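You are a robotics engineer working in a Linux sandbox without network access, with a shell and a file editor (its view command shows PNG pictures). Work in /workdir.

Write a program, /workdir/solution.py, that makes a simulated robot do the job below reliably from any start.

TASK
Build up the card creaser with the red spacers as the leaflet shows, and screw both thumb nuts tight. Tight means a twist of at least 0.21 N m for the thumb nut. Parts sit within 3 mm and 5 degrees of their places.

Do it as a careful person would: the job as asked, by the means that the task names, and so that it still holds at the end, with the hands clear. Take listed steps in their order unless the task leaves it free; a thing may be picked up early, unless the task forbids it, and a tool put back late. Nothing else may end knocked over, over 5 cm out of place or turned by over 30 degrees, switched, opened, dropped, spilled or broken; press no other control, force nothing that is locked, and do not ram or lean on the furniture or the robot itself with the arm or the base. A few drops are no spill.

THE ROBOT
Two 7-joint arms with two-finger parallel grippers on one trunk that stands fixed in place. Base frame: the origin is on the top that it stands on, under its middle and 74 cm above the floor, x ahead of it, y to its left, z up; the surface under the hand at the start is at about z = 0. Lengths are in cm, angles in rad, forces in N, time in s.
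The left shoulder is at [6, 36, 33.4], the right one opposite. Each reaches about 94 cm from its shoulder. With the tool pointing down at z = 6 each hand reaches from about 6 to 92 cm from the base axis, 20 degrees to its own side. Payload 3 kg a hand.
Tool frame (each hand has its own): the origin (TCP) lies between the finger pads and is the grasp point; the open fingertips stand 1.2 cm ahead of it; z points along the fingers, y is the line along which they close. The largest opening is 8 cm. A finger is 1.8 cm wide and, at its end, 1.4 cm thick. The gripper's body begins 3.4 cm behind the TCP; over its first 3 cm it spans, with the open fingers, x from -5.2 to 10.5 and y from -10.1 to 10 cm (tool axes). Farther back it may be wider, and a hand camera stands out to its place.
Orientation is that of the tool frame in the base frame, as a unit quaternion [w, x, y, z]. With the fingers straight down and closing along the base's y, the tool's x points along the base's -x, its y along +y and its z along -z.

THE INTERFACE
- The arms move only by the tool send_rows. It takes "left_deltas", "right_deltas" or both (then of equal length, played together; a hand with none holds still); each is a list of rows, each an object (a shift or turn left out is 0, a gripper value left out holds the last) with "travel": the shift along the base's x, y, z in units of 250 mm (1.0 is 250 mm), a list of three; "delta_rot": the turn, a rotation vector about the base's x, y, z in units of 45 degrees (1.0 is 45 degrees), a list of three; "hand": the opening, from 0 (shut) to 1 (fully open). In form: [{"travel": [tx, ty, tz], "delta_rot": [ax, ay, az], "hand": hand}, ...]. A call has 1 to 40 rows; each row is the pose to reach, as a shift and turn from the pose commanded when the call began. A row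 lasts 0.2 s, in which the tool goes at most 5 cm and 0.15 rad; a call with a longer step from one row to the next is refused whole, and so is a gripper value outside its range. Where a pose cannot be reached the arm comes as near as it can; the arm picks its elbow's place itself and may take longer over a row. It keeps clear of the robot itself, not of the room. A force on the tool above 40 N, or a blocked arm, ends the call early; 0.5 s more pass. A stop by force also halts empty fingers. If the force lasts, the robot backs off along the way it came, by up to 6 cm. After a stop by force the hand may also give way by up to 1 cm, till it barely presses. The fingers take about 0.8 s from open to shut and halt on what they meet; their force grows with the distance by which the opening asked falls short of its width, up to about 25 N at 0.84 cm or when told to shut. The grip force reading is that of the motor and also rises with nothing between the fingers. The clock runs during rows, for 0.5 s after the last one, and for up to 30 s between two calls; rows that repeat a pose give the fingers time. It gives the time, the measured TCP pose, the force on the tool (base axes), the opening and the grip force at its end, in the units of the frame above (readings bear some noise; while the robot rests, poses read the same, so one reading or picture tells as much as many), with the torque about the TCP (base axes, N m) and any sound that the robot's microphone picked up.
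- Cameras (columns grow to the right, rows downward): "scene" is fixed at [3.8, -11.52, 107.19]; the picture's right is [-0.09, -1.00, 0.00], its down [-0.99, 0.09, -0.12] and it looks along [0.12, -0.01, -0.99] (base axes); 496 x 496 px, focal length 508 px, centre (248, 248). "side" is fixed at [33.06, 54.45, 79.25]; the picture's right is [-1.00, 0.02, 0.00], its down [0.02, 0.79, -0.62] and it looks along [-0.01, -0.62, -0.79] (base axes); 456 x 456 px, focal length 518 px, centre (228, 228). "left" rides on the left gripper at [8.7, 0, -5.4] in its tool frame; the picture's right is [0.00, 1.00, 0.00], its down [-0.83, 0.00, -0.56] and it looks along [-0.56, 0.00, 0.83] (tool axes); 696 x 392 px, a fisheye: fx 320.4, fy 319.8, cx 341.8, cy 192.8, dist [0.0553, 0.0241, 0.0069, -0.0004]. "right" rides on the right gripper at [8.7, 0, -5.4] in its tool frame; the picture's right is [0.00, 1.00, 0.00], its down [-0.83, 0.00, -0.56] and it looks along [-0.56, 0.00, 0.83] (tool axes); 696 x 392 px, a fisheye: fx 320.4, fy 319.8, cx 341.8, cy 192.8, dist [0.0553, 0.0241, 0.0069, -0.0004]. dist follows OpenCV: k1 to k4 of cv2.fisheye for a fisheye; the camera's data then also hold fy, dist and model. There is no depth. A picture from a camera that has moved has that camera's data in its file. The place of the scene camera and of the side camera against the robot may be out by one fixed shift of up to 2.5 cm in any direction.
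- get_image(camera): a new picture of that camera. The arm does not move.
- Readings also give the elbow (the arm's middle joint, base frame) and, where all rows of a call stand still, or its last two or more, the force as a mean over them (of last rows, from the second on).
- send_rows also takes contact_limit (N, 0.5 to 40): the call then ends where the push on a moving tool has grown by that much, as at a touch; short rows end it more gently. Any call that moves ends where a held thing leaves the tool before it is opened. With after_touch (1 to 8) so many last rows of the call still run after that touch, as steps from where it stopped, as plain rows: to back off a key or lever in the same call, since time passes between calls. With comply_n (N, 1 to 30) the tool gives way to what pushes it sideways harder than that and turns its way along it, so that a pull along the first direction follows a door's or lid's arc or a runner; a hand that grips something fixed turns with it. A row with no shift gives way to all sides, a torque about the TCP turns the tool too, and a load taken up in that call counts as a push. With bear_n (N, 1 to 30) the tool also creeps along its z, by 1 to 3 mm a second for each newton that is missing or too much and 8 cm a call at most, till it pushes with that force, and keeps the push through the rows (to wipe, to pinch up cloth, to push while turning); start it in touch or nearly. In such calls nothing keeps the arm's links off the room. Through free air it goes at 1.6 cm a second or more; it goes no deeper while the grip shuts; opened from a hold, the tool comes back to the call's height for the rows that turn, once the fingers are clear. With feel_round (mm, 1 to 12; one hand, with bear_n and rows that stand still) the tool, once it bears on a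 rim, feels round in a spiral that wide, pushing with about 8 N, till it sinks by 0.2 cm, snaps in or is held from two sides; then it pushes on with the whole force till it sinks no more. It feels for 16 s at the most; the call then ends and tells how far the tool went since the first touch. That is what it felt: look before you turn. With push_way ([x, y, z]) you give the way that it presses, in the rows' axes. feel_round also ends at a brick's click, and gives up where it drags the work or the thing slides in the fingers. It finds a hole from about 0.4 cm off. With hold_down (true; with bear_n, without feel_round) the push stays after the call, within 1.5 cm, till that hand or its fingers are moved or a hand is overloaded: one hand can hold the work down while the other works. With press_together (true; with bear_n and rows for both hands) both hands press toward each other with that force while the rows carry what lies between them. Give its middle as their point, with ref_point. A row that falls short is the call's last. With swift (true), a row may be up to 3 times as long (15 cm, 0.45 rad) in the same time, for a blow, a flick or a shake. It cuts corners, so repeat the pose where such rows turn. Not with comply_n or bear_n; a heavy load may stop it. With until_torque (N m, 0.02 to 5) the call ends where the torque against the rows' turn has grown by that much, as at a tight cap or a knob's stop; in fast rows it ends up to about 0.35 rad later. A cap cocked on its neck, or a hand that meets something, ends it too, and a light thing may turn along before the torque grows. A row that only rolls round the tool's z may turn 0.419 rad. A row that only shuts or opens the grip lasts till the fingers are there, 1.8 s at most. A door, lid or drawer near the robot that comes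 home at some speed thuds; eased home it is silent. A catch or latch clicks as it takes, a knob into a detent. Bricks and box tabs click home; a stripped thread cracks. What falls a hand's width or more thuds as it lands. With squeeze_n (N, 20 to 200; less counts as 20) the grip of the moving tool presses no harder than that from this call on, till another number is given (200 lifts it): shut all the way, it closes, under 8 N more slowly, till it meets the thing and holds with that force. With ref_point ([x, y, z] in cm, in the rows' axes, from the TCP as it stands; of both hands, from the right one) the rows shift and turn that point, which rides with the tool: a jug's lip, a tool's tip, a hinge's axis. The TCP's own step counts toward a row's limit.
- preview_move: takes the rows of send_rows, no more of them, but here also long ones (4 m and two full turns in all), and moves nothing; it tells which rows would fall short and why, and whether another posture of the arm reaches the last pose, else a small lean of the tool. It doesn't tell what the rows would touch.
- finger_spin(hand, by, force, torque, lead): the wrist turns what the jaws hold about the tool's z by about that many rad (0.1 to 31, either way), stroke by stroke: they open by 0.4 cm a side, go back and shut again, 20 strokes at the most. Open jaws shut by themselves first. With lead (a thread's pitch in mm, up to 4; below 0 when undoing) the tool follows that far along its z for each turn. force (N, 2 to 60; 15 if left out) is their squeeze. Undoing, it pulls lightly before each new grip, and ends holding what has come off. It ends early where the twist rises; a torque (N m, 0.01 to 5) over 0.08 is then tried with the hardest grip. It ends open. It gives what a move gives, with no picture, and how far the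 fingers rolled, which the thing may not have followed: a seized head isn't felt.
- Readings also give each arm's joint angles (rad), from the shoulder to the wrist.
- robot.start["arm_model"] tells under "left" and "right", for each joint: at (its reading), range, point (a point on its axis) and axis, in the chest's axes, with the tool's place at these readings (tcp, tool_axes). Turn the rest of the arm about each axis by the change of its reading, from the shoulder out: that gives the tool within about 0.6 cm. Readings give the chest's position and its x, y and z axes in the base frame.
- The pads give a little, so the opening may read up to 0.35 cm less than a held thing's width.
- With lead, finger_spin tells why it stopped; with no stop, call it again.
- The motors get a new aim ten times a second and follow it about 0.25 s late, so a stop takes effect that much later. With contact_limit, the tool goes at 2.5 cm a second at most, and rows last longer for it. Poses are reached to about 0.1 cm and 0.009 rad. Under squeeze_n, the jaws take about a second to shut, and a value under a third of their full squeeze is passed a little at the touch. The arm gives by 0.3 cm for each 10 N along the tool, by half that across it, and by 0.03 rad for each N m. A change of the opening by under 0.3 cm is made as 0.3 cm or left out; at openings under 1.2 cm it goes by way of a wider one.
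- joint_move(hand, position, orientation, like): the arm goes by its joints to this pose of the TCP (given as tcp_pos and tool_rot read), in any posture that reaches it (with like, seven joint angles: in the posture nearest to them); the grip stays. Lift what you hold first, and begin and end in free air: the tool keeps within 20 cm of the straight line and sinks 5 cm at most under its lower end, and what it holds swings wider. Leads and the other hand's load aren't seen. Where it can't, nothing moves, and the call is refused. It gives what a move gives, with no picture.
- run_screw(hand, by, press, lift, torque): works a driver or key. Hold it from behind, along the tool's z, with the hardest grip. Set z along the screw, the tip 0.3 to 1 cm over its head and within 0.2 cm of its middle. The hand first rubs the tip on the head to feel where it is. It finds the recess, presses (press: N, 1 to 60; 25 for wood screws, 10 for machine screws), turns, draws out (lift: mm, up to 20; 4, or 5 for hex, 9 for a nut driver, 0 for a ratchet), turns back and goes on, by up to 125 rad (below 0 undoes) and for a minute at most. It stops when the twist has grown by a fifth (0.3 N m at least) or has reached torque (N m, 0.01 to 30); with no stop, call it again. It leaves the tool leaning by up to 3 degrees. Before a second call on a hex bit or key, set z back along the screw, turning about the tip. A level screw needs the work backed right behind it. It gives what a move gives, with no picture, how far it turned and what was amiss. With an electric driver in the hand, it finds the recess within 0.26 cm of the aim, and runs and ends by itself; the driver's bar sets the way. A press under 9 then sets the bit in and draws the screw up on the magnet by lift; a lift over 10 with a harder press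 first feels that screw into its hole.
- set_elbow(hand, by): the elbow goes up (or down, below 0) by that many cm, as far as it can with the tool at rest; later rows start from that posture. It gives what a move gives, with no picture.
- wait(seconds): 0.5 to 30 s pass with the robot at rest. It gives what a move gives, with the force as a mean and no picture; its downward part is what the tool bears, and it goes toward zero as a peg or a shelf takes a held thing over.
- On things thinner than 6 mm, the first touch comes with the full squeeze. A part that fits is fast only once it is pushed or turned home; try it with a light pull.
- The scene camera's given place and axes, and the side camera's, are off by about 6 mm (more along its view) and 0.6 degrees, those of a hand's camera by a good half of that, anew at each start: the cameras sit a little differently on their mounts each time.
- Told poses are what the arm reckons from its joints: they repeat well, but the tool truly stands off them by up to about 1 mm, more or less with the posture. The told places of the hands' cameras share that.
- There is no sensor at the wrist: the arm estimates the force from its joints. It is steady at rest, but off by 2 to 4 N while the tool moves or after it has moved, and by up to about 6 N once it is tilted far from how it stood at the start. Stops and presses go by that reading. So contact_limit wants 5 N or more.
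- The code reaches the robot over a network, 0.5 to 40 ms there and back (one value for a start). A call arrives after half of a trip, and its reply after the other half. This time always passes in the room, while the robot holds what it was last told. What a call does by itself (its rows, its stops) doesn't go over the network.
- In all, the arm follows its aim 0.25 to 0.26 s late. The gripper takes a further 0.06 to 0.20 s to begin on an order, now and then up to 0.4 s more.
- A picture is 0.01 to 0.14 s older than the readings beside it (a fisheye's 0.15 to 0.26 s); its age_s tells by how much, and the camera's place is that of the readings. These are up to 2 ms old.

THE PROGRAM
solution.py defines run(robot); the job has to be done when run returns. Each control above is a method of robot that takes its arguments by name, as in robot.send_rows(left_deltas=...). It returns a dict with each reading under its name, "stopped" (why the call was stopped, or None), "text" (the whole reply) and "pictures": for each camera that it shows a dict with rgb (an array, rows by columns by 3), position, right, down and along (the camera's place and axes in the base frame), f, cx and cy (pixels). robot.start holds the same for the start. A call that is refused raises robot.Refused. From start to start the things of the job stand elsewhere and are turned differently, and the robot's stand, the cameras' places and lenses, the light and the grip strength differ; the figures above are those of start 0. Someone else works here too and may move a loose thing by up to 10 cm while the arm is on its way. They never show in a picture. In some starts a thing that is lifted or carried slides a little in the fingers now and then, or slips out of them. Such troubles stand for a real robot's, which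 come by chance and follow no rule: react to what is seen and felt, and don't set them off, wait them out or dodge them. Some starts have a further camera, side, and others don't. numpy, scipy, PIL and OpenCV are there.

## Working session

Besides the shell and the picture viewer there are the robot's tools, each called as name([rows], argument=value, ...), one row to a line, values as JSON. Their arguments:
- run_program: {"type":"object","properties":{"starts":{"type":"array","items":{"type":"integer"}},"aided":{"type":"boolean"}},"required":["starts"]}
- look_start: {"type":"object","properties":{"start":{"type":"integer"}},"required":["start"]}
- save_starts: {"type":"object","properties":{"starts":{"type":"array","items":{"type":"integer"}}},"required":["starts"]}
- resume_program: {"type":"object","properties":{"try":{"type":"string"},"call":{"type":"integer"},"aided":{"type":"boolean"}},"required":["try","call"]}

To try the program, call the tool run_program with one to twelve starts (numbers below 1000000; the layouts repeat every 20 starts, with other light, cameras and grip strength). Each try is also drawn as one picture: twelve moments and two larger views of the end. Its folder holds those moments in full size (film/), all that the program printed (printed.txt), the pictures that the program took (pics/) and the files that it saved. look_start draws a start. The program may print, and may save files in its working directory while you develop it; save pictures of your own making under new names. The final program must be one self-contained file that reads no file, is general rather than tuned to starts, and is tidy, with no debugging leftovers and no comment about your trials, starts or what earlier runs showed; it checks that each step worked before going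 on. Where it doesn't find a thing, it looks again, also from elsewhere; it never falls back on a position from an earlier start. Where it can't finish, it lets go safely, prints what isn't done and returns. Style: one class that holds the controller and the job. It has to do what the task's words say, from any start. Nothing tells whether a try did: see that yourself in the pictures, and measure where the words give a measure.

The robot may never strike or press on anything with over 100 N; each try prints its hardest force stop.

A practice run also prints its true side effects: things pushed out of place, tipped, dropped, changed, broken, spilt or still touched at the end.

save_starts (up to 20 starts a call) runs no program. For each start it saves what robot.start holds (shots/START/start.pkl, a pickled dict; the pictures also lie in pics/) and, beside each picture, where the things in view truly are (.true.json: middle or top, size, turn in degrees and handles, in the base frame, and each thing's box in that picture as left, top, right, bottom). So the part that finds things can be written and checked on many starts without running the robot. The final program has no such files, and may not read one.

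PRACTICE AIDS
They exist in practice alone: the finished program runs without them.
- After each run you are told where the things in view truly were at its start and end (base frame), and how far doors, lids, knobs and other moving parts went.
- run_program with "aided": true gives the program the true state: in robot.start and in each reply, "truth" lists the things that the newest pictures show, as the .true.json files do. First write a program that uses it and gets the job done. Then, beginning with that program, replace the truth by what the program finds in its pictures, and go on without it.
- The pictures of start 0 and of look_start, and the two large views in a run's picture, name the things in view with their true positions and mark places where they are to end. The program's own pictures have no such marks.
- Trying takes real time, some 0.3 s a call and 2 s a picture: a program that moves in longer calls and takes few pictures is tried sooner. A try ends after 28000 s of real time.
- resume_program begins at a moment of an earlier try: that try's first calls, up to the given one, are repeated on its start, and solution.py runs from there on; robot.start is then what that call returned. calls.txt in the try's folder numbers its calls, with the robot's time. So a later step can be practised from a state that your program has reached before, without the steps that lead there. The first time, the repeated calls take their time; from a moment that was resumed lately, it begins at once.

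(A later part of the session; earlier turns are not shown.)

run_program(starts=[40,42,53,46,47,51,55,48])

```text
start 40: the program ran to its end; ended at 1115 s after 591 calls; force stops 1, the hardest at 40 N; side effects: none; picture: runs/023_start40/film.png
truly, at the start (base frame, cm): steel collar middle [15.7, 0.8, 0.6], turned 99.0 degrees; creasing wheel middle [17.5, 22.4, 0.8], turned 59.0 degrees; long spacer middle [38.2, 26.4, 2.4], turned -80.0 degrees; creasing wheel middle [32.6, 14.7, 0.8], turned -110.0 degrees; steel collar middle [33.4, -7.4, 0.6], turned 88.0 degrees; steel collar middle [25.2, 13.5, 0.6], turned 100.0 degrees; rubber roller middle [40.4, -9.9, 0.8], turned -103.0 degrees; long spacer middle [29.6, -45.7, 2.4], turned 34.0 degrees; rubber roller middle [30.6, -14.4, 0.8], turned 89.0 degrees; steel collar middle [9.5, -24.1, 0.6], turned -140.0 degrees; shaft bridge middle [35.4, -23.8, 0.5], turned 29.0 degrees; thumb nut middle [13.7, -14.2, 0.9], turned -8.0 degrees; thumb nut middle [33.0, -36.5, 0.9], turned -2.0 degrees; creaser leaflet middle [57.3, -10.5, 13.3], turned -90.0 degrees; short spacer middle [25.0, -35.0, 1.6], turned -90.0 degrees
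truly, at the end (base frame, cm): steel collar middle [23.5, -5.8, 2.0], turned -96.0 degrees; creasing wheel middle [23.5, -0.1, 9.8], turned 29.0 degrees; long spacer middle [23.5, -0.1, 6.6], turned -125.0 degrees; creasing wheel middle [23.5, -0.1, 3.4], turned -122.0 degrees; steel collar middle [23.5, -0.2, 2.0], turned 57.0 degrees; steel collar middle [23.5, -0.1, 11.2], turned 72.0 degrees; rubber roller middle [23.5, -5.8, 9.8], turned -44.0 degrees; long spacer middle [23.5, -5.8, 6.6], turned 153.0 degrees; rubber roller middle [23.5, -5.9, 3.4], turned 101.0 degrees; steel collar middle [23.5, -5.8, 11.2], turned 47.0 degrees; shaft bridge middle [23.5, -2.9, 12.4], turned 90.0 degrees; thumb nut middle [23.5, -0.1, 13.8], turned -82.0 degrees; thumb nut middle [23.5, -5.8, 13.8], turned -44.0 degrees
[591] The creaser is built and both nuts are tight.
real 773 s

start 42: the program ran to its end; ended at 1316 s after 699 calls; force stops 0; side effects: none; picture: runs/023_start42/film.png
truly, at the start (base frame, cm): steel collar middle [14.0, 25.5, 0.6], turned -2.0 degrees; creasing wheel middle [24.6, 36.1, 0.8], turned -89.0 degrees; long spacer middle [9.6, 16.6, 2.4], turned 30.0 degrees; creasing wheel middle [33.7, 12.0, 0.8], turned -99.0 degrees; steel collar middle [31.9, 32.8, 0.6], turned 162.0 degrees; steel collar middle [10.9, 9.8, 0.6], turned 177.0 degrees; rubber roller middle [35.7, -18.4, 0.8], turned -170.0 degrees; long spacer middle [39.2, -28.4, 2.4], turned -113.0 degrees; rubber roller middle [11.4, -12.3, 0.8], turned -103.0 degrees; steel collar middle [36.2, -41.8, 0.6], turned 82.0 degrees; shaft bridge middle [24.4, 18.9, 0.5], turned -75.0 degrees; thumb nut middle [28.5, -15.3, 0.9], turned 134.0 degrees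; thumb nut middle [16.7, -22.4, 0.9], turned -21.0 degrees; creaser leaflet middle [56.2, -9.7, 13.3], turned -102.0 degrees
truly, at the end (base frame, cm): steel collar middle [23.5, -5.8, 11.2], turned 96.0 degrees; creasing wheel middle [23.5, -0.1, 9.8], turned 92.0 degrees; long spacer middle [23.5, -5.8, 6.6], turned -15.0 degrees; creasing wheel middle [23.5, -0.1, 3.4], turned -109.0 degrees; steel collar middle [23.5, -0.1, 2.0], turned 75.0 degrees; steel collar middle [23.5, -0.2, 11.2], turned -104.0 degrees; rubber roller middle [23.5, -5.9, 3.4], turned 147.0 degrees; long spacer middle [23.5, -0.2, 6.6], turned 171.0 degrees; rubber roller middle [23.5, -5.9, 9.8], turned -13.0 degrees; steel collar middle [23.5, -5.9, 2.0], turned 172.0 degrees; shaft bridge middle [23.5, -3.0, 12.4], turned -90.0 degrees; thumb nut middle [23.5, -0.2, 13.8], turned 62.0 degrees; thumb nut middle [23.5, -5.9, 13.8], turned -101.0 degrees
[451] Setback: the collar slipped out of the fingers.
[699] The creaser is built and both nuts are tight.
real 946 s

start 53: the program ran to its end; ended at 1487 s after 747 calls; force stops 0; side effects: none; picture: runs/023_start53/film.png
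truly, at the start (base frame, cm): steel collar middle [12.0, 12.5, 0.6], turned -158.0 degrees; creasing wheel middle [40.6, 28.5, 0.8], turned 156.0 degrees; long spacer middle [15.9, 29.7, 2.4], turned -74.0 degrees; creasing wheel middle [32.6, 45.0, 0.8], turned -46.0 degrees; steel collar middle [26.9, 26.7, 0.6], turned 81.0 degrees; steel collar middle [17.3, -30.0, 0.6], turned 140.0 degrees; rubber roller middle [35.8, 15.7, 0.8], turned 153.0 degrees; long spacer middle [23.0, -20.0, 2.4], turned -11.0 degrees; rubber roller middle [42.0, -11.8, 0.8], turned 137.0 degrees; steel collar middle [8.2, -15.2, 0.6], turned -95.0 degrees; shaft bridge middle [31.4, 0.4, 0.5], turned -105.0 degrees; thumb nut middle [42.6, -0.6, 0.9], turned 144.0 degrees; thumb nut middle [12.7, -3.3, 0.9], turned -162.0 degrees; short spacer middle [25.0, 39.0, 1.6], turned -90.0 degrees
truly, at the end (base frame, cm): steel collar middle [23.5, 9.9, 2.0], turned 111.0 degrees; creasing wheel middle [23.5, 9.8, 3.4], turned -130.0 degrees; long spacer middle [23.5, 4.1, 6.6], turned 31.0 degrees; creasing wheel middle [23.5, 9.8, 9.8], turned 179.0 degrees; steel collar middle [23.5, 9.9, 11.2], turned 125.0 degrees; steel collar middle [23.5, 4.1, 11.2], turned 5.0 degrees; rubber roller middle [23.5, 4.1, 3.4], turned 168.0 degrees; long spacer middle [23.5, 9.8, 6.6], turned 8.0 degrees; rubber roller middle [23.5, 4.2, 9.8], turned 152.0 degrees; steel collar middle [23.5, 4.2, 2.0], turned -30.0 degrees; shaft bridge middle [23.5, 7.0, 12.4], turned -90.0 degrees; thumb nut middle [23.5, 9.9, 13.8], turned 107.0 degrees; thumb nut middle [23.5, 4.2, 13.8], turned 34.0 degrees
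[153] Setback: the collar slipped out of the fingers.
[564] Setback: the collar slipped out of the fingers.
[625] Setback: the bridge slipped out of the fingers.
[747] The creaser is built and both nuts are tight.
real 1044 s

start 46: the program ran to its end; ended at 1358 s after 659 calls; force stops 1, the hardest at 40 N; side effects: none; picture: runs/023_start46/film.png
truly, at the start (base frame, cm): steel collar middle [42.9, 9.3, 0.6], turned -168.0 degrees; creasing wheel middle [10.5, 1.2, 0.8], turned 166.0 degrees; long spacer middle [27.3, 23.1, 2.4], turned -35.0 degrees; creasing wheel middle [39.8, 23.6, 0.8], turned 141.0 degrees; steel collar middle [15.9, -16.5, 0.6], turned -104.0 degrees; steel collar middle [32.7, -22.3, 0.6], turned -99.0 degrees; rubber roller middle [26.0, -26.4, 0.8], turned -96.0 degrees; long spacer middle [22.4, -14.1, 2.4], turned 49.0 degrees; rubber roller middle [39.7, -27.5, 0.8], turned -161.0 degrees; steel collar middle [32.2, -15.9, 0.6], turned -160.0 degrees; shaft bridge middle [37.3, 3.3, 0.5], turned -176.0 degrees; thumb nut middle [17.9, 18.1, 0.9], turned 1.0 degrees; thumb nut middle [35.9, -43.8, 0.9], turned 119.0 degrees; creaser leaflet middle [58.6, 8.4, 13.3], turned -88.0 degrees; short spacer middle [25.0, -35.0, 1.6], turned -90.0 degrees; short spacer middle [25.0, 29.0, 1.6], turned -90.0 degrees
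truly, at the end (base frame, cm): steel collar middle [23.5, -0.2, 11.2], turned 118.0 degrees; creasing wheel middle [23.5, -0.2, 9.8], turned 59.0 degrees; long spacer middle [23.5, -5.9, 6.6], turned -49.0 degrees; creasing wheel middle [23.5, -0.1, 3.4], turned -160.0 degrees; steel collar middle [23.5, -5.9, 11.2], turned -84.0 degrees; rubber roller middle [23.5, -5.9, 9.8], turned -96.0 degrees; long spacer middle [23.5, -0.1, 6.6], turned 94.0 degrees; rubber roller middle [23.5, -5.9, 3.4], turned -166.0 degrees; steel collar middle [23.5, -0.2, 2.0], turned -115.0 degrees; shaft bridge middle [23.5, -3.0, 12.4], turned -90.0 degrees; thumb nut middle [23.5, -0.1, 13.8], turned -103.0 degrees; thumb nut middle [23.5, -5.8, 13.8], turned 116.0 degrees
[80] Setback: the wheel slipped out of the fingers.
[115] Setback: the wheel slipped out of the fingers.
[151] Setback: the jaws did not close on the wheel.
[266] Setback: the wheel is not between the fingers.
[659] The creaser is built and both nuts are tight.
real 943 s

start 47: the program ran to its end; ended at 1427 s after 793 calls; force stops 0; side effects: none; picture: runs/023_start47/film.png
truly, at the start (base frame, cm): steel collar middle [35.2, 0.4, 0.6], turned 132.0 degrees; creasing wheel middle [7.5, 23.0, 0.8], turned 152.0 degrees; long spacer middle [28.5, 34.3, 2.4], turned 3.0 degrees; creasing wheel middle [22.6, 16.7, 0.8], turned 154.0 degrees; steel collar middle [38.2, 25.6, 0.6], turned 30.0 degrees; steel collar middle [37.1, -8.3, 0.6], turned 160.0 degrees; rubber roller middle [5.9, -13.0, 0.8], turned -68.0 degrees; long spacer middle [40.9, -44.5, 2.4], turned 70.0 degrees; rubber roller middle [10.6, -0.3, 0.8], turned 140.0 degrees; steel collar middle [41.9, -17.8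, 0.6], turned 115.0 degrees; shaft bridge middle [33.2, -26.0, 0.5], turned 127.0 degrees; thumb nut middle [36.0, -13.8, 0.9], turned -5.0 degrees; thumb nut middle [15.2, -25.4, 0.9], turned 73.0 degrees; creaser leaflet middle [57.0, -7.3, 13.3], turned -89.0 degrees; short spacer middle [25.0, -35.0, 1.6], turned -90.0 degrees
truly, at the end (base frame, cm): steel collar middle [23.5, -0.2, 2.0], turned 101.0 degrees; creasing wheel middle [23.5, -0.2, 9.8], turned 135.0 degrees; long spacer middle [23.5, -5.9, 6.6], turned -87.0 degrees; creasing wheel middle [23.5, -0.1, 3.4], turned 139.0 degrees; steel collar middle [23.5, -5.8, 11.2], turned 23.0 degrees; steel collar middle [23.5, -5.9, 2.0], turned -169.0 degrees; rubber roller middle [23.5, -5.9, 9.8], turned 13.0 degrees; long spacer middle [23.5, -0.2, 6.6], turned 146.0 degrees; rubber roller middle [23.5, -5.8, 3.4], turned 126.0 degrees; steel collar middle [23.5, -0.1, 11.2], turned -170.0 degrees; shaft bridge middle [23.5, -3.0, 12.4], turned 90.0 degrees; thumb nut middle [23.5, -0.1, 13.8], turned -94.0 degrees; thumb nut middle [23.5, -5.9, 13.8], turned -136.0 degrees
[88] Setback: the roller slipped out of the fingers.
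[336] Setback: the wheel slipped out of the fingers.
[375] Setback: the wheel slipped out of the fingers.
[416] Setback: the wheel slipped out of the fingers.
[506] Setback: the roller slipped out of the fingers.
[735] Setback: the nut is no longer where it was.
[793] The creaser is built and both nuts are tight.
real 1017 s

start 51: the program ran to its end; ended at 1161 s after 611 calls; force stops 0; side effects: none; picture: runs/023_start51/film.png
truly, at the start (base frame, cm): steel collar middle [36.8, 5.3, 0.6], turned 71.0 degrees; creasing wheel middle [5.9, 14.2, 0.8], turned -52.0 degrees; long spacer middle [32.4, 19.4, 2.4], turned -1.0 degrees; creasing wheel middle [35.7, -4.4, 0.8], turned 109.0 degrees; steel collar middle [10.9, 2.1, 0.6], turned -26.0 degrees; steel collar middle [12.9, -4.9, 0.6], turned 96.0 degrees; rubber roller middle [27.5, -24.8, 0.8], turned -136.0 degrees; long spacer middle [17.3, -15.8, 2.4], turned 104.0 degrees; rubber roller middle [37.6, -17.2, 0.8], turned 37.0 degrees; steel collar middle [14.0, -23.3, 0.6], turned 11.0 degrees; shaft bridge middle [9.8, -12.6, 0.5], turned 134.0 degrees; thumb nut middle [36.6, 34.8, 0.9], turned -138.0 degrees; thumb nut middle [16.7, 11.0, 0.9], turned -165.0 degrees; creaser leaflet middle [55.9, -2.7, 13.3], turned -89.0 degrees; short spacer middle [25.0, -35.0, 1.6], turned -90.0 degrees
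truly, at the end (base frame, cm): steel collar middle [23.5, -0.1, 2.0], turned 33.0 degrees; creasing wheel middle [23.5, -0.2, 9.8], turned -127.0 degrees; long spacer middle [23.5, -5.9, 6.6], turned -16.0 degrees; creasing wheel middle [23.5, -0.1, 3.4], turned 79.0 degrees; steel collar middle [23.5, -5.9, 2.0], turned 16.0 degrees; steel collar middle [23.5, -0.1, 11.2], turned -67.0 degrees; rubber roller middle [23.5, -5.8, 9.8], turned -122.0 degrees; long spacer middle [23.5, -0.1, 6.6], turned 104.0 degrees; rubber roller middle [23.5, -5.9, 3.4], turned -23.0 degrees; steel collar middle [23.5, -5.9, 11.2], turned 56.0 degrees; shaft bridge middle [23.5, -3.0, 12.4], turned -90.0 degrees; thumb nut middle [23.5, -5.9, 13.8], turned 115.0 degrees; thumb nut middle [23.5, -0.2, 13.8], turned 105.0 degrees
[101] Setback: the collar is not between the fingers.
[611] The creaser is built and both nuts are tight.
real 799 s

start 55: the program ran to its end; ended at 1348 s after 615 calls; force stops 0; side effects: none; picture: runs/023_start55/film.png
truly, at the start (base frame, cm): steel collar middle [32.5, -13.2, 0.6], turned 74.0 degrees; creasing wheel middle [20.1, 39.2, 0.8], turned -106.0 degrees; long spacer middle [15.5, 21.0, 2.4], turned 144.0 degrees; creasing wheel middle [31.7, 34.0, 0.8], turned 111.0 degrees; steel collar middle [43.4, -6.0, 0.6], turned -71.0 degrees; steel collar middle [35.0, -5.0, 0.6], turned -62.0 degrees; rubber roller middle [11.8, -18.5, 0.8], turned -30.0 degrees; long spacer middle [26.4, -28.0, 2.4], turned 52.0 degrees; rubber roller middle [42.0, -28.9, 0.8], turned 104.0 degrees; steel collar middle [26.5, -22.0, 0.6], turned -175.0 degrees; shaft bridge middle [13.6, 2.7, 0.5], turned 65.0 degrees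; thumb nut middle [31.3, 7.8, 0.9], turned 178.0 degrees; thumb nut middle [36.0, 3.1, 0.9], turned -165.0 degrees; creaser leaflet middle [58.6, -11.1, 13.3], turned -87.0 degrees; short spacer middle [25.0, -35.0, 1.6], turned -90.0 degrees
truly, at the end (base frame, cm): steel collar middle [23.5, -5.9, 2.0], turned 44.0 degrees; creasing wheel middle [23.5, -0.2, 9.8], turned 134.0 degrees; long spacer middle [23.5, -0.2, 6.6], turned 129.0 degrees; creasing wheel middle [23.5, -0.2, 3.4], turned 35.0 degrees; steel collar middle [23.5, -0.1, 11.2], turned 4.0 degrees; steel collar middle [23.5, -0.2, 2.0], turned -92.0 degrees; rubber roller middle [23.5, -5.9, 9.8], turned 0.0 degrees; long spacer middle [23.5, -5.8, 6.6], turned 97.0 degrees; rubber roller middle [23.5, -5.8, 3.4], turned 148.0 degrees; steel collar middle [23.5, -5.8, 11.2], turned -161.0 degrees; shaft bridge middle [23.5, -3.0, 12.4], turned -90.0 degrees; thumb nut middle [23.5, -0.1, 13.8], turned 87.0 degrees; thumb nut middle [23.5, -5.8, 13.8], turned 136.0 degrees
[615] The creaser is built and both nuts are tight.
real 946 s

start 48: the program ran to its end; ended at 1335 s after 617 calls; force stops 0; side effects: none; picture: runs/023_start48/film.png
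truly, at the start (base frame, cm): steel collar middle [38.4, -1.5, 0.6], turned 107.0 degrees; creasing wheel middle [23.3, 11.3, 0.8], turned 1.0 degrees; long spacer middle [33.6, 17.5, 2.4], turned 90.0 degrees; creasing wheel middle [11.3, -13.0, 0.8], turned -83.0 degrees; steel collar middle [32.1, -10.9, 0.6], turned -82.0 degrees; steel collar middle [23.1, 1.5, 0.6], turned 34.0 degrees; rubber roller middle [42.3, -43.4, 0.8], turned -173.0 degrees; long spacer middle [32.8, -36.9, 2.4], turned 96.0 degrees; rubber roller middle [32.3, -28.1, 0.8], turned -15.0 degrees; steel collar middle [32.4, -0.2, 0.6], turned -161.0 degrees; shaft bridge middle [20.5, -33.5, 0.5], turned -169.0 degrees; thumb nut middle [44.9, 17.6, 0.9], turned 16.0 degrees; thumb nut middle [16.5, 4.1, 0.9], turned -50.0 degrees; creaser leaflet middle [57.6, -14.5, 13.3], turned -91.0 degrees; short spacer middle [25.0, -45.0, 1.6], turned -90.0 degrees
truly, at the end (base frame, cm): steel collar middle [23.5, -15.9, 11.2], turned 62.0 degrees; creasing wheel middle [23.5, -10.1, 3.4], turned 15.0 degrees; long spacer middle [23.5, -10.2, 6.6], turned 75.0 degrees; creasing wheel middle [23.5, -10.1, 9.8], turned -114.0 degrees; steel collar middle [23.5, -10.2, 2.0], turned -25.0 degrees; steel collar middle [23.5, -15.9, 2.0], turned 51.0 degrees; rubber roller middle [23.5, -15.9, 9.8], turned 111.0 degrees; long spacer middle [23.5, -15.9, 6.6], turned 97.0 degrees; rubber roller middle [23.5, -15.9, 3.4], turned 1.0 degrees; steel collar middle [23.5, -10.1, 11.2], turned -162.0 degrees; shaft bridge middle [23.4, -13.0, 12.4], turned 90.0 degrees; thumb nut middle [23.5, -15.9, 13.8], turned -108.0 degrees; thumb nut middle [23.5, -10.2, 13.8], turned -106.0 degrees
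[273] Setback: the wheel is no longer where it was.
[316] Setback: the wheel slipped out of the fingers.
[617] The creaser is built and both nuts are tight.
real 922 s
```

```bash
cd /workdir; for s in 40 42 53 46 47 51 55 48; do echo "== $s"; grep -E "STOP|SOUND|>>>" runs/023_start$s/trace.txt | cut -c1-210; done
```

```text
== 40
[520 t684 r505]     send_rows STOP stopped in row 10 (left hand): the force on the tool changed by as muc [23.51 -0.04 15.2 ] [0.5, 1.2, 1.3]  open 2.72
[522 t688 r507]     send_rows STOP stopped in row 5 (left hand): the force on the tool changed by as much [23.56 -0.06 15.18] [-1.3, 0.2, 2.3]  open 2.72
[523 t751 r539]     finger_spin STOP None [23.51 -0.19 14.72] [-0.2, 0.2, 1.2] 17.802 open 4.22
[524 t828 r582]     finger_spin STOP the twist at the wrist rose to the torque asked for [23.5  -0.12 14.39] [-0.8, 0.8, 1.2] 14.242 open 4.22
[525 t866 r607]     finger_spin STOP the twist at the wrist rose to the torque asked for [23.5  -0.16 14.32] [-0.8, 0.8, 1.0] 2.81 open 4.21
[526 t880 r616]     finger_spin STOP the force on the tool passed its limit at 40 N (the readings are from  [23.49 -0.14 14.31] [-1.4, 2.0, 2.9] 1.815 open 2.74
[574 t938 r657]     send_rows STOP stopped in row 10 (left hand): the force on the tool changed by as muc [23.5  -5.73 15.18] [0.7, 2.1, 2.6]  open 2.67
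[576 t941 r660]     send_rows STOP stopped in row 6 (left hand): the force on the tool changed by as much [23.57 -5.76 15.18] [-1.2, 1.0, 2.7]  open 2.67
[577 t1003 r697]     finger_spin STOP None [23.48 -5.83 14.87] [0.2, 2.3, 1.4] 17.802 open 4.19
[578 t1071 r742]     finger_spin STOP the twist at the wrist rose to the torque asked for [23.47 -5.87 14.51] [-0.3, 1.4, 1.2] 13.963 open 4.19
[579 t1083 r751]     finger_spin STOP the twist at the wrist rose to the torque asked for [23.47 -5.86 14.51] [-0.8, 2.1, 0.6] 0.017 open 4.19
[580 t1101 r765]     finger_spin STOP None [23.43 -5.85 14.53] [-0.2, 0.9, 0.9] 3.002 open 4.22
[591 t1115 r773] >>> The creaser is built and both nuts are tight.
== 42
[451 t594 r460] >>> Setback: the collar slipped out of the fingers.
[626 t814 r606]     send_rows STOP stopped in row 10 (left hand): the force on the tool changed by as muc [23.48 -0.17 15.17] [-0.2, 0.6, -0.2]  open 2.73
[628 t818 r608]     send_rows STOP stopped in row 6 (left hand): the force on the tool changed by as much [23.48 -0.17 15.16] [-0.4, 1.8, 0.4]  open 2.73
[629 t881 r642]     finger_spin STOP None [23.52 -0.19 14.85] [0.4, 1.6, 0.3] 17.802 open 4.26
[630 t944 r677]     finger_spin STOP None [23.5  -0.17 14.46] [0.0, 1.2, -2.1] 15.533 open 4.29
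[631 t1007 r717]     finger_spin STOP the twist at the wrist rose to the torque asked for [23.52 -0.2  14.41] [0.8, 1.4, -1.0] 5.253 open 4.23
[632 t1035 r735]     finger_spin STOP the twist at the wrist rose to the torque asked for [23.52 -0.16 14.42] [-1.2, 1.1, -1.3] 3.438 open 4.26
[633 t1055 r750]     finger_spin STOP None [23.55 -0.14 14.47] [0.6, 1.3, -1.0] 3.002 open 4.15
[682 t1112 r795]     send_rows STOP stopped in row 12 (left hand): the force on the tool changed by as muc [23.52 -5.97 15.22] [-1.1, 1.4, -0.2]  open 2.67
[684 t1116 r799]     send_rows STOP stopped in row 9 (left hand): the force on the tool changed by as much [23.44 -5.94 15.19] [-0.7, 2.7, -2.2]  open 2.67
[685 t1178 r844]     finger_spin STOP None [23.47 -5.86 14.73] [-0.7, 0.8, -1.0] 17.802 open 4.18
[686 t1255 r901]     finger_spin STOP the twist at the wrist rose to the torque asked for [23.5  -5.88 14.4 ] [-0.5, 1.4, -1.6] 13.98 open 4.18
[687 t1290 r927]     finger_spin STOP the twist at the wrist rose to the torque asked for [23.48 -5.82 14.31] [0.4, 0.6, -0.1] 2.95 open 4.26
[688 t1301 r937]     finger_spin STOP None [23.4  -5.72 14.35] [-0.1, 0.4, 0.1] 3.002 open 4.15
[699 t1316 r946] >>> The creaser is built and both nuts are tight.
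== 53
[153 t207 r162] >>> Setback: the collar slipped out of the fingers.
[564 t774 r565] >>> Setback: the collar slipped out of the fingers.
[625 t856 r616] >>> Setback: the bridge slipped out of the fingers.
[693 t944 r674]     send_rows STOP stopped in row 10 (right hand): the force on the tool changed by as mu [23.52  9.8  15.17] [0.1, -0.5, 0.7]  open 2.69
[695 t949 r677]     send_rows STOP stopped in row 8 (right hand): the force on the tool changed by as muc [23.52  9.8  15.15] [0.0, -0.6, -1.3]  open 2.69
[696 t1010 r710]     finger_spin STOP None [23.55  9.79 14.68] [-0.9, 0.6, -0.9] 16.93 open 4.21
[697 t1073 r746]     finger_spin STOP None [23.52  9.8  14.25] [-0.6, -0.3, 0.3] 15.708 open 4.25
[698 t1150 r802]     finger_spin STOP the twist at the wrist rose to the torque asked for [23.51  9.76 14.24] [0.8, 0.5, -0.3] 5.131 open 4.29
[699 t1181 r827]     finger_spin STOP None [23.52  9.84 14.22] [0.3, 0.3, 0.4] 6.004 open 4.25
[700 t1206 r846]     finger_spin STOP the twist at the wrist rose to the torque asked for [23.49  9.83 14.2 ] [0.1, 0.2, 0.2] 2.339 open 4.29
[701 t1218 r855]     finger_spin STOP the twist at the wrist rose to the torque asked for [23.47  9.84 14.18] [0.0, 1.0, 0.0] 0.0 open 4.17
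[702 t1244 r875]     finger_spin STOP None [23.52  9.84 14.16] [0.4, 0.5, -0.2] 3.002 open 4.21
[730 t1275 r899]     send_rows STOP stopped in row 12 (right hand): the force on the tool changed by as mu [23.51  3.98 15.17] [0.1, 0.1, 0.8]  open 2.69
[732 t1279 r902]     send_rows STOP stopped in row 6 (right hand): the force on the tool changed by as muc [23.43  4.01 15.17] [-0.3, 0.0, -0.2]  open 2.69
[733 t1340 r938]     finger_spin STOP None [23.47  4.12 14.87] [0.6, -0.3, -0.1] 16.93 open 4.25
[734 t1419 r992]     finger_spin STOP the twist at the wrist rose to the torque asked for [23.56  4.16 14.54] [0.9, 0.5, 0.6] 14.87 open 4.25
[735 t1454 r1020]     finger_spin STOP the twist at the wrist rose to the torque asked for [23.54  4.09 14.48] [0.5, 1.6, -0.7] 1.484 open 4.17
[736 t1474 r1036]     finger_spin STOP None [23.51  4.14 14.46] [1.1, -0.3, -0.5] 3.002 open 4.13
[747 t1487 r1044] >>> The creaser is built and both nuts are tight.
== 46
[80 t106 r96] >>> Setback: the wheel slipped out of the fingers.
[115 t166 r141] >>> Setback: the wheel slipped out of the fingers.
[147 t223 r185]     send_rows STOP stopped in row 1 (right hand): the force on the tool passed its limit  [11.99  2.07  3.07] [0.5, 3.0, 3.5]  open 0.0
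[151 t227 r188] >>> Setback: the jaws did not close on the wheel.
[266 t396 r305] >>> Setback: the wheel is not between the fingers.
[337 t501 r375]     send_rows STOP stopped in row 27 (left hand): the force on the tool changed by as muc [23.54 -5.87 12.99] [0.7, 0.9, -0.3]  open 5.45
[342 t510 r382]     send_rows STOP stopped in row 27 (left hand): the force on the tool changed by as muc [23.5  -5.89 12.94] [0.1, -0.8, 0.3]  open 5.45
[586 t835 r602]     send_rows STOP stopped in row 9 (right hand): the force on the tool changed by as muc [23.5  -0.19 15.17] [0.8, 0.9, 0.5]  open 2.67
[588 t839 r605]     send_rows STOP stopped in row 7 (right hand): the force on the tool changed by as muc [23.47 -0.18 15.15] [-0.6, 2.2, 0.1]  open 2.67
[589 t901 r641]     finger_spin STOP None [23.5  -0.16 14.74] [0.5, -0.1, 0.4] 17.104 open 4.19
[590 t976 r688]     finger_spin STOP the twist at the wrist rose to the torque asked for [23.51 -0.14 14.31] [0.9, 0.8, 0.7] 14.87 open 4.17
[591 t988 r696]     finger_spin STOP the twist at the wrist rose to the torque asked for [23.51 -0.13 14.29] [0.2, 0.5, 0.7] 0.017 open 4.19
[592 t1007 r708]     finger_spin STOP None [23.72 -0.11 14.37] [0.9, 1.3, 0.1] 3.002 open 4.14
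[639 t1062 r747]     send_rows STOP stopped in row 12 (right hand): the force on the tool changed by as mu [23.52 -5.96 15.18] [0.2, 1.2, 0.6]  open 2.73
[641 t1066 r750]     send_rows STOP stopped in row 4 (right hand): the force on the tool changed by as muc [23.44 -5.92 15.19] [-1.1, 2.2, 0.2]  open 2.73
[642 t1129 r785]     finger_spin STOP None [23.5  -5.83 14.74] [0.1, 0.9, -0.5] 17.977 open 4.26
[643 t1200 r831]     finger_spin STOP the twist at the wrist rose to the torque asked for [23.53 -5.87 14.46] [1.3, 1.1, 0.2] 14.923 open 4.27
[644 t1230 r852]     finger_spin STOP None [23.46 -5.82 14.34] [-0.4, 0.5, 0.9] 6.004 open 4.14
[645 t1281 r888]     finger_spin STOP None [23.32 -5.82 14.26] [0.2, -0.4, 1.7] 6.004 open 4.33
[646 t1313 r911]     finger_spin STOP the twist at the wrist rose to the torque asked for [23.5  -5.77 14.18] [0.9, 0.0, -0.2] 1.204 open 4.28
[647 t1327 r921]     finger_spin STOP the twist at the wrist rose to the torque asked for [23.53 -5.8  14.15] [-0.1, -0.4, 0.9] 0.524 open 4.2
[648 t1344 r934]     finger_spin STOP None [23.62 -5.81 14.18] [-0.8, -0.2, 0.7] 3.002 open 4.23
[659 t1358 r943] >>> The creaser is built and both nuts are tight.
== 47
[88 t121 r108] >>> Setback: the roller slipped out of the fingers.
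[158 t229 r190]     SOUND ['heard: thud']
[336 t467 r369] >>> Setback: the wheel slipped out of the fingers.
[375 t526 r409] >>> Setback: the wheel slipped out of the fingers.
[416 t588 r452] >>> Setback: the wheel slipped out of the fingers.
[506 t710 r533] >>> Setback: the roller slipped out of the fingers.
[628 t884 r646]     send_rows STOP stopped in row 31 (right hand): the force on the tool changed by as mu [23.49 -5.7  12.02] [1.7, -0.3, 0.7]  open 2.68
[685 t952 r689]     send_rows STOP stopped in row 10 (left hand): the force on the tool changed by as muc [23.51 -0.09 15.22] [-0.4, -0.7, -1.5]  open 2.71
[687 t956 r692]     send_rows STOP stopped in row 7 (left hand): the force on the tool changed by as much [23.55 -0.11 15.21] [0.1, 0.3, -0.4]  open 2.71
[688 t1018 r725]     finger_spin STOP None [23.51 -0.16 14.81] [0.1, 0.8, -1.9] 17.802 open 4.24
[689 t1094 r771]     finger_spin STOP the twist at the wrist rose to the torque asked for [23.51 -0.15 14.53] [-0.6, 0.2, -1.7] 14.242 open 4.28
[690 t1108 r781]     finger_spin STOP the twist at the wrist rose to the torque asked for [23.5  -0.18 14.51] [-0.2, 0.6, 0.6] 0.401 open 4.19
[691 t1127 r794]     finger_spin STOP None [23.53 -0.15 14.57] [-1.0, 0.1, 0.1] 3.002 open 4.21
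[724 t1170 r830]     send_rows STOP stopped in row 17 (right hand): the force on the tool changed by as mu [ 35.53 -11.9    2.49] [-0.6, 0.1, -1.4]  open 2.62
[725 t1171 r831]     send_rows STOP stopped in row 2 (right hand): the force on the tool changed by as muc [ 35.59 -11.81   2.51] [-2.7, -0.3, 0.5]  open 2.62
[735 t1184 r838] >>> Setback: the nut is no longer where it was.
[776 t1241 r881]     send_rows STOP stopped in row 10 (left hand): the force on the tool changed by as muc [23.52 -5.77 15.17] [-0.9, 0.5, 0.2]  open 2.66
[778 t1244 r884]     send_rows STOP stopped in row 6 (left hand): the force on the tool changed by as much [23.59 -5.8  15.17] [-0.8, 0.0, -0.9]  open 2.66
[779 t1306 r925]     finger_spin STOP None [23.51 -5.91 14.81] [-0.6, 1.1, -0.7] 17.802 open 4.19
[780 t1374 r976]     finger_spin STOP the twist at the wrist rose to the torque asked for [23.54 -5.85 14.59] [-0.9, -1.0, -1.6] 13.963 open 4.19
[781 t1386 r986]     finger_spin STOP the twist at the wrist rose to the torque asked for [23.55 -5.84 14.58] [-1.0, 1.4, -1.1] 0.017 open 4.19
[782 t1412 r1008]     finger_spin STOP None [23.54 -5.86 14.56] [-1.6, -0.5, -1.1] 3.002 open 4.15
[793 t1427 r1017] >>> The creaser is built and both nuts are tight.
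== 51
[101 t138 r118] >>> Setback: the collar is not between the fingers.
[554 t762 r554]     send_rows STOP stopped in row 13 (right hand): the force on the tool changed by as mu [23.51 -0.14 15.15] [1.9, 0.8, -2.5]  open 2.67
[556 t767 r557]     send_rows STOP stopped in row 8 (right hand): the force on the tool changed by as muc [23.52 -0.14 15.13] [0.4, 0.0, -1.8]  open 2.67
[557 t828 r591]     finger_spin STOP None [23.57 -0.15 14.92] [0.0, -0.7, -3.3] 17.104 open 4.18
[558 t897 r635]     finger_spin STOP the twist at the wrist rose to the torque asked for [23.56 -0.07 14.52] [0.3, -1.1, -3.1] 14.87 open 4.18
[559 t909 r643]     finger_spin STOP the twist at the wrist rose to the torque asked for [23.59 -0.04 14.51] [0.1, -0.1, -1.4] 0.017 open 4.18
[560 t928 r655]     finger_spin STOP None [23.27 -0.31 14.74] [3.3, -0.3, -1.9] 3.002 open 4.15
[594 t968 r680]     send_rows STOP stopped in row 10 (right hand): the force on the tool changed by as mu [23.51 -5.84 15.19] [1.4, -1.5, -2.8]  open 2.73
[596 t972 r683]     send_rows STOP stopped in row 6 (right hand): the force on the tool changed by as muc [23.51 -5.84 15.18] [1.3, 1.4, -1.7]  open 2.73
[597 t1035 r715]     finger_spin STOP None [23.55 -5.85 14.73] [0.8, -0.6, -2.7] 17.977 open 4.26
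[598 t1112 r763]     finger_spin STOP the twist at the wrist rose to the torque asked for [23.51 -5.79 14.22] [0.8, -0.5, -1.5] 13.963 open 4.32
[599 t1128 r774]     finger_spin STOP the twist at the wrist rose to the torque asked for [23.59 -5.78 14.19] [-0.4, -0.2, -3.2] 0.75 open 4.21
[600 t1146 r789]     finger_spin STOP None [23.52 -5.81 14.39] [0.4, 0.3, -1.3] 3.002 open 4.23
[611 t1161 r799] >>> The creaser is built and both nuts are tight.
== 55
[290 t395 r306]     send_rows STOP stopped in row 18 (left hand): the force on the tool changed by as muc [ 39.32 -17.04   4.18] [-0.1, 0.4, 0.3]  open 2.51
[452 t623 r466]     send_rows STOP stopped in row 31 (right hand): the force on the tool changed by as mu [23.55 -0.13 11.96] [-0.1, -1.5, 2.8]  open 2.7
[557 t754 r553]     send_rows STOP stopped in row 10 (right hand): the force on the tool changed by as mu [23.54 -0.12 15.19] [0.3, -0.5, 2.1]  open 2.7
[559 t757 r556]     send_rows STOP stopped in row 6 (right hand): the force on the tool changed by as muc [23.58 -0.14 15.18] [0.3, 0.1, 1.0]  open 2.7
[560 t820 r587]     finger_spin STOP None [23.52 -0.16 14.79] [1.3, 0.6, 1.8] 17.104 open 4.26
[561 t896 r632]     finger_spin STOP None [23.54 -0.18 14.39] [-0.1, 0.4, 1.0] 16.528 open 4.29
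[562 t919 r646]     finger_spin STOP the twist at the wrist rose to the torque asked for [23.56 -0.2  14.35] [1.4, -0.5, 0.9] 0.681 open 4.22
[563 t954 r667]     finger_spin STOP None [23.56 -0.25 14.43] [1.1, -0.7, -0.1] 6.004 open 4.26
[564 t988 r690]     finger_spin STOP None [23.6  -0.33 14.53] [0.9, -1.2, 0.8] 6.004 open 4.33
[565 t1024 r712]     finger_spin STOP the twist at the wrist rose to the torque asked for [23.56 -0.17 14.52] [0.8, -1.1, 1.7] 3.037 open 4.33
[566 t1053 r731]     finger_spin STOP the twist at the wrist rose to the torque asked for [23.56 -0.19 14.71] [1.4, -1.1, 1.1] 3.438 open 4.26
[567 t1072 r743]     finger_spin STOP None [23.61 -0.19 14.66] [0.0, -0.7, 0.9] 3.002 open 4.22
[597 t1107 r771]     send_rows STOP stopped in row 9 (right hand): the force on the tool changed by as muc [23.53 -5.9  15.18] [-0.3, 0.1, 2.2]  open 2.66
[599 t1111 r775]     send_rows STOP stopped in row 7 (right hand): the force on the tool changed by as muc [23.53 -5.9  15.16] [1.2, -1.8, 1.8]  open 2.66
[600 t1175 r820]     finger_spin STOP None [23.55 -5.86 14.82] [1.0, -0.5, 0.5] 17.977 open 4.18
[601 t1248 r875]     finger_spin STOP None [23.64 -5.88 14.38] [1.1, -0.2, -0.1] 14.94 open 4.18
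[602 t1277 r897]     finger_spin STOP the twist at the wrist rose to the torque asked for [23.54 -5.95 14.3 ] [1.8, -0.5, 0.1] 2.705 open 4.18
[603 t1316 r925]     finger_spin STOP the twist at the wrist rose to the torque asked for [23.54 -5.9  14.33] [0.5, -1.3, 1.2] 4.817 open 4.22
[604 t1334 r938]     finger_spin STOP None [23.55 -5.91 14.32] [0.9, -0.7, 0.5] 3.002 open 4.22
[615 t1348 r946] >>> The creaser is built and both nuts are tight.
== 48
[273 t372 r278] >>> Setback: the wheel is no longer where it was.
[316 t433 r319] >>> Setback: the wheel slipped out of the fingers.
[415 t575 r412]     send_rows STOP stopped in row 26 (left hand): the force on the tool changed by as muc [ 23.5  -15.91  12.98] [-0.3, 0.2, 0.9]  open 5.5
[420 t585 r420]     send_rows STOP stopped in row 27 (left hand): the force on the tool changed by as muc [ 23.52 -15.91  12.99] [-0.1, 0.5, 0.0]  open 5.5
[561 t766 r544]     send_rows STOP stopped in row 13 (left hand): the force on the tool changed by as muc [ 23.52 -10.23  15.22] [0.5, -1.4, 0.3]  open 2.69
[563 t770 r548]     send_rows STOP stopped in row 8 (left hand): the force on the tool changed by as much [ 23.44 -10.22  15.18] [1.8, -0.3, -0.2]  open 2.65
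[564 t832 r583]     finger_spin STOP None [ 23.5  -10.17  14.79] [0.2, -0.7, -0.3] 17.977 open 4.17
[565 t898 r624]     finger_spin STOP the twist at the wrist rose to the torque asked for [ 23.5  -10.16  14.49] [0.5, 0.4, -0.9] 14.032 open 4.17
[566 t910 r631]     finger_spin STOP the twist at the wrist rose to the torque asked for [ 23.52 -10.14  14.47] [1.0, -0.8, -0.7] 0.017 open 4.17
[567 t920 r638]     finger_spin STOP None [ 23.49 -10.18  14.51] [0.2, -0.1, -0.8] 3.002 open 4.25
[596 t957 r664]     send_rows STOP stopped in row 10 (left hand): the force on the tool changed by as muc [ 23.51 -15.88  15.24] [1.6, -0.3, 0.2]  open 2.65
[598 t962 r668]     send_rows STOP stopped in row 9 (left hand): the force on the tool changed by as much [ 23.49 -15.87  15.23] [0.0, -0.2, -1.3]  open 2.65
[599 t1024 r704]     finger_spin STOP None [ 23.5  -15.89  14.8 ] [1.0, 0.3, -0.9] 17.994 open 4.17
[600 t1100 r756]     finger_spin STOP the twist at the wrist rose to the torque asked for [ 23.48 -15.88  14.53] [0.5, -0.2, 0.5] 14.032 open 4.17
[601 t1148 r793]     finger_spin STOP None [ 23.47 -15.82  14.75] [0.6, 0.0, 0.2] 6.004 open 4.13
[602 t1199 r827]     finger_spin STOP None [ 23.53 -15.73  14.97] [0.3, -1.3, 0.9] 6.004 open 4.29
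[603 t1240 r858]     finger_spin STOP None [ 23.68 -15.9   15.06] [0.8, -0.6, 0.1] 6.004 open 4.13
[604 t1253 r868]     finger_spin STOP the twist at the wrist rose to the torque asked for [ 23.63 -15.95  15.05] [-0.2, -0.5, -0.1] 0.367 open 4.25
[605 t1294 r897]     finger_spin STOP None [ 23.52 -15.86  15.28] [0.3, 0.1, -0.8] 6.004 open 4.21
[606 t1320 r913]     finger_spin STOP the twist at the wrist rose to the torque asked for [ 23.5  -15.85  15.38] [0.3, -1.0, 0.5] 2.409 open 4.25
[617 t1335 r922] >>> The creaser is built and both nuts are tight.
```

View /workdir/runs/023_start46/film.png

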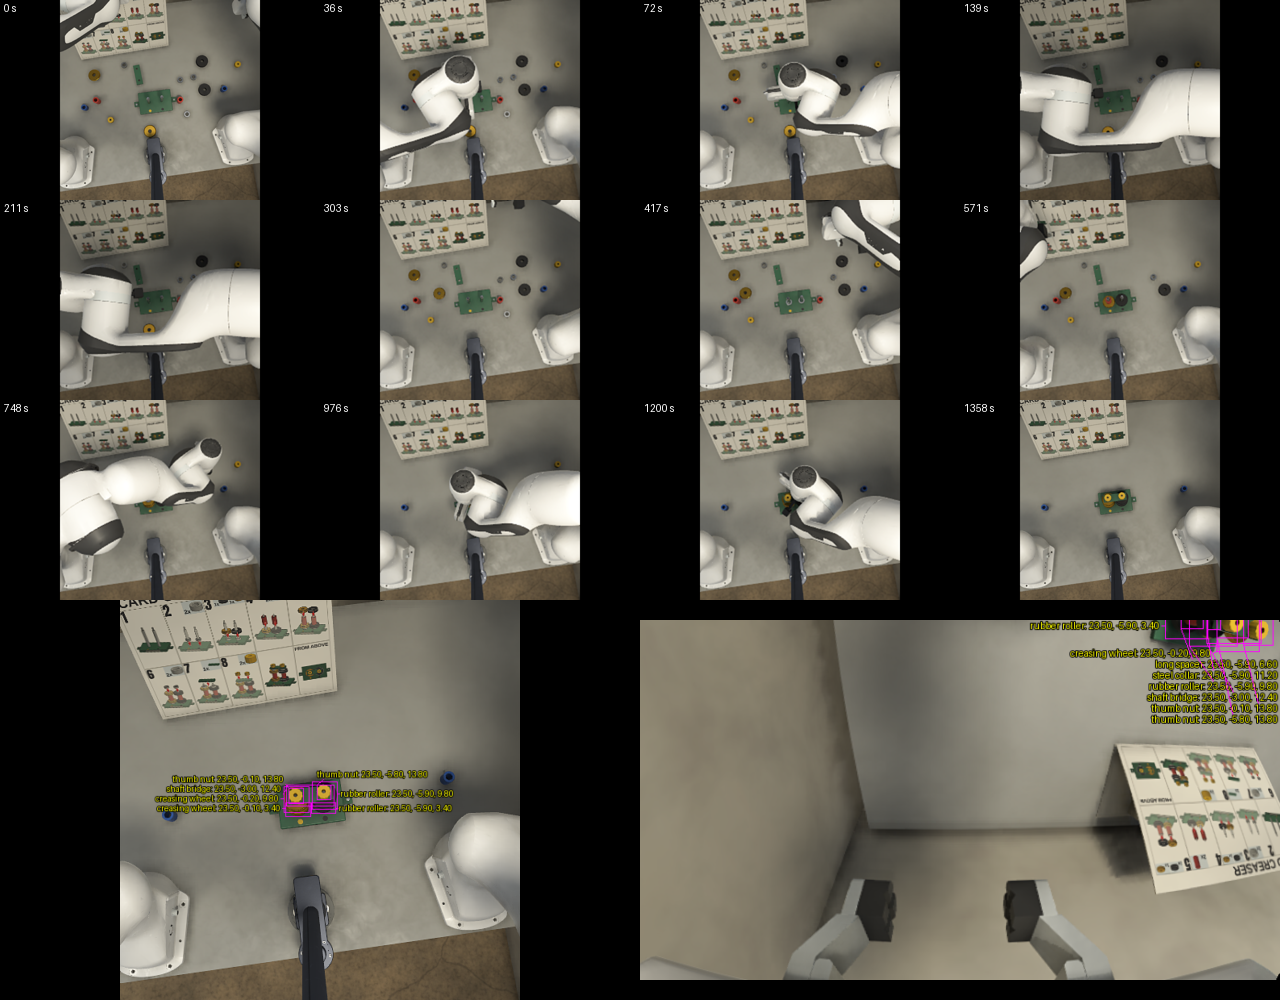

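```bash
cd /workdir; awk -F'[[ ]' '{n=$2+0; if (n>=55 && n<=300) print}' runs/023_start46/trace.txt | cut -c1-200 | grep -v SURVEY
```

```text
[67 t81 r82] PICK wheel [10.6  1.1  0.8] right [217. -24.] gap 0.3
[72 t98 r89]     seek take 20 [10.56  1.15  0.8 ] d [-0.33  0.58  0.  ] rot [0. 0. 0.] [0.89] 0.89
[76 t103 r93]     fit take [20, 21] [10.52  1.12  0.74] d [-0.41 -0.37 -0.61] rot [0. 0. 0.] [0.88 0.9 ]
[76 t103 r93]     fit take [21] [10.56  1.14  0.75] d [0.36 0.22 0.07] rot [0. 0. 0.] [0.91]
[79 t105 r96]     fit take [22] [10.26  1.09  0.74] d [-2.35 -0.61  0.  ] rot [0. 0. 0.] [0.54]
[79 t105 r96]   held [-0.14 -0.05  1.47] open 5.38
[80 t106 r96] >>> Setback: the wheel slipped out of the fingers.
[103 t140 r128] PICK wheel [10.16  1.96  0.8 ] right [210. -24.] gap 0.1
[107 t157 r135]     seek take 29 [10.1   2.04  0.8 ] d [-0.59  0.81  0.  ] rot [0. 0. 0.] [0.87] 0.87
[111 t162 r138]     fit take [29, 30] [10.07  2.03  0.76] d [-0.32 -0.19 -0.36] rot [0. 0. 0.] [0.88 0.87]
[111 t162 r138]     fit take [30] [10.1   2.04  0.77] d [0.3  0.16 0.06] rot [0. 0. 0.] [0.88]
[114 t165 r141]     fit take [31] [10.01  1.86  0.76] d [-0.58 -1.76  0.  ] rot [0. 0. 0.] [0.55]
[114 t165 r141]   held [-0.05  0.06  1.42] open 5.38
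[115 t166 r141] >>> Setback: the wheel slipped out of the fingers.
[138 t199 r174] PICK wheel [11.23  1.33  0.8 ] right [217. -21.] gap 0.5
[142 t216 r181]     seek take 38 [11.24  1.37  0.8 ] d [0.1  0.39 0.  ] rot [0. 0. 0.] [0.86] 0.86
[146 t222 r184]     fit take [38, 39] [11.2   1.4   0.78] d [-0.32  0.31 -0.19] rot [0. 0. 0.] [0.84 0.84]
[146 t222 r184]     fit take [39] [11.18  1.4   0.77] d [-0.26  0.03 -0.07] rot [0. 0. 0.] [0.86]
[147 t223 r185]     send_rows STOP stopped in row 1 (right hand): the force on the tool passed its limit  [11.99  2.07  3.07] [0.5, 3.0, 3.5]  open 0.0
[151 t227 r188] >>> Setback: the jaws did not close on the wheel.
[174 t261 r220] PICK wheel [10.64  0.99  0.8 ] right [75. 45.] gap 0.4
[180 t277 r227]     seek take 47 [10.61  0.94  0.8 ] d [-0.3  -0.56  0.  ] rot [0. 0. 0.] [0.79] 0.79
[184 t282 r230]     fit take [47, 48] [10.62  0.96  0.79] d [ 0.08  0.19 -0.1 ] rot [0. 0. 0.] [0.71 0.79]
[184 t282 r230]     fit take [48] [10.62  0.96  0.78] d [ 0.04  0.08 -0.11] rot [0. 0. 0.] [0.8]
[187 t285 r233]     fit take [49] [10.63  0.96  0.79] d [ 0.46 -0.    0.  ] rot [0. 0. 0.] [0.77]
[187 t285 r233]   held [-0.66 -0.02  1.29] open 5.33
[190 t288 r235]     fit inspect_hold [50] [11.94  5.7   5.73] d [ 0.   -0.18 -0.02] rot [-0.  -0.4  0. ] [0.68]
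[197 t299 r241]   SETDOWN [29.52 12.94  0.8 ]
[197 t299 r241] PICK collar [ 32.25 -15.95   0.6 ] left [225.   0.] gap 1.7
[204 t310 r247]     seek take 51 [ 32.28 -15.94   0.6 ] d [0.39 0.04 0.  ] rot [0. 0. 0.] [0.59] 0.59
[208 t317 r251]     fit take [51, 52] [ 32.27 -15.97   0.58] d [-0.16 -0.21 -0.19] rot [0. 0. 0.] [0.57 0.86]
[208 t317 r251]     fit take [52] [ 32.25 -15.99   0.56] d [-0.23 -0.23 -0.22] rot [0. 0. 0.] [0.85]
[211 t319 r253]     fit take [53] [ 32.29 -16.     0.58] d [ 0.45 -0.55  0.  ] rot [0. 0. 0.] [0.82]
[211 t319 r253]   held [-0.    0.04  0.8 ] open 2.7
[217 t325 r259]     fit inspect_hold [54] [23.53 -0.2  16.26] d [ 0.   -0.06  0.02] rot [0.  0.1 0. ] [0.78]
[219 t335 r264]   ON collar (0,) [23.51 -0.23 10.74] err [ 0.19 -0.59 78.8 ]
[227 t343 r269]   SEAT collar ([-0.0, -0.0, -0.4], [0.58, 0.65], 0.62)
[227 t343 r270] PICK collar [ 15.91 -16.58   0.6 ] left [240.   0.] gap 1.1
[232 t348 r273]     seek take 57 [ 15.89 -16.57   0.6 ] d [-0.2   0.04  0.  ] rot [0. 0. 0.] [0.7] 0.7
[236 t354 r276]     fit take [57, 58] [ 15.86 -16.58   0.56] d [-0.32 -0.08 -0.44] rot [0. 0. 0.] [0.72 0.9 ]
[236 t354 r276]     fit take [58] [ 15.86 -16.57   0.56] d [-0.01  0.11  0.05] rot [0. 0. 0.] [0.89]
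[239 t356 r279]     fit take [59] [ 15.89 -16.6    0.56] d [ 0.18 -0.08  0.  ] rot [0. 0. 0.] [0.85]
[239 t356 r279]   held [-0.04  0.01  0.78] open 2.65
[244 t361 r284]     fit inspect_hold [60] [23.57 -5.86 16.23] d [ 0.    0.11 -0.39] rot [-0.   0.4 -0. ] [0.75]
[246 t370 r290]   ON collar (1,) [23.49 -5.89 10.67] err [-0.36 -0.33 78.75]
[254 t378 r296]   SEAT collar ([0.1, -0.1, -0.3], [0.51, 0.66], 0.59)
[254 t378 r296] PICK wheel [29.52 12.94  0.8 ] right [105.   0.] gap 3.2
[261 t389 r301]     seek take 63 [29.64 12.85  0.8 ] d [ 1.2  -0.82  0.  ] rot [0. 0. 0.] [0.81] 0.81
[265 t394 r304]     fit take [63, 64] [29.63 12.91  0.7 ] d [-0.13  0.6  -0.99] rot [0. 0. 0.] [0.85 0.08]
[265 t394 r304]     fit take [64] [29.76 12.66  0.87] d [ 1.38 -2.55  1.67] rot [0. 0. 0.] [0.11]
[266 t396 r305] >>> Setback: the wheel is not between the fingers.
[288 t427 r327] PICK wheel [39.81 23.47  0.8 ] right [30.  0.] gap 2.2
[293 t436 r332]     seek take 71 [39.84 23.51  0.8 ] d [0.26 0.39 0.  ] rot [0. 0. 0.] [0.85] 0.85
[297 t441 r335]     fit take [71, 72] [39.86 23.53  0.75] d [ 0.22  0.13 -0.51] rot [0. 0. 0.] [0.84 0.83]
[297 t441 r335]     fit take [72] [39.84 23.51  0.76] d [-0.17 -0.11  0.11] rot [0. 0. 0.] [0.81]
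[300 t444 r337]     fit take [73] [39.87 23.44  0.75] d [-0.   -0.73  0.  ] rot [0. 0. 0.] [0.78]
[300 t444 r337]   held [-0.01 -0.03  0.63] open 5.46
```

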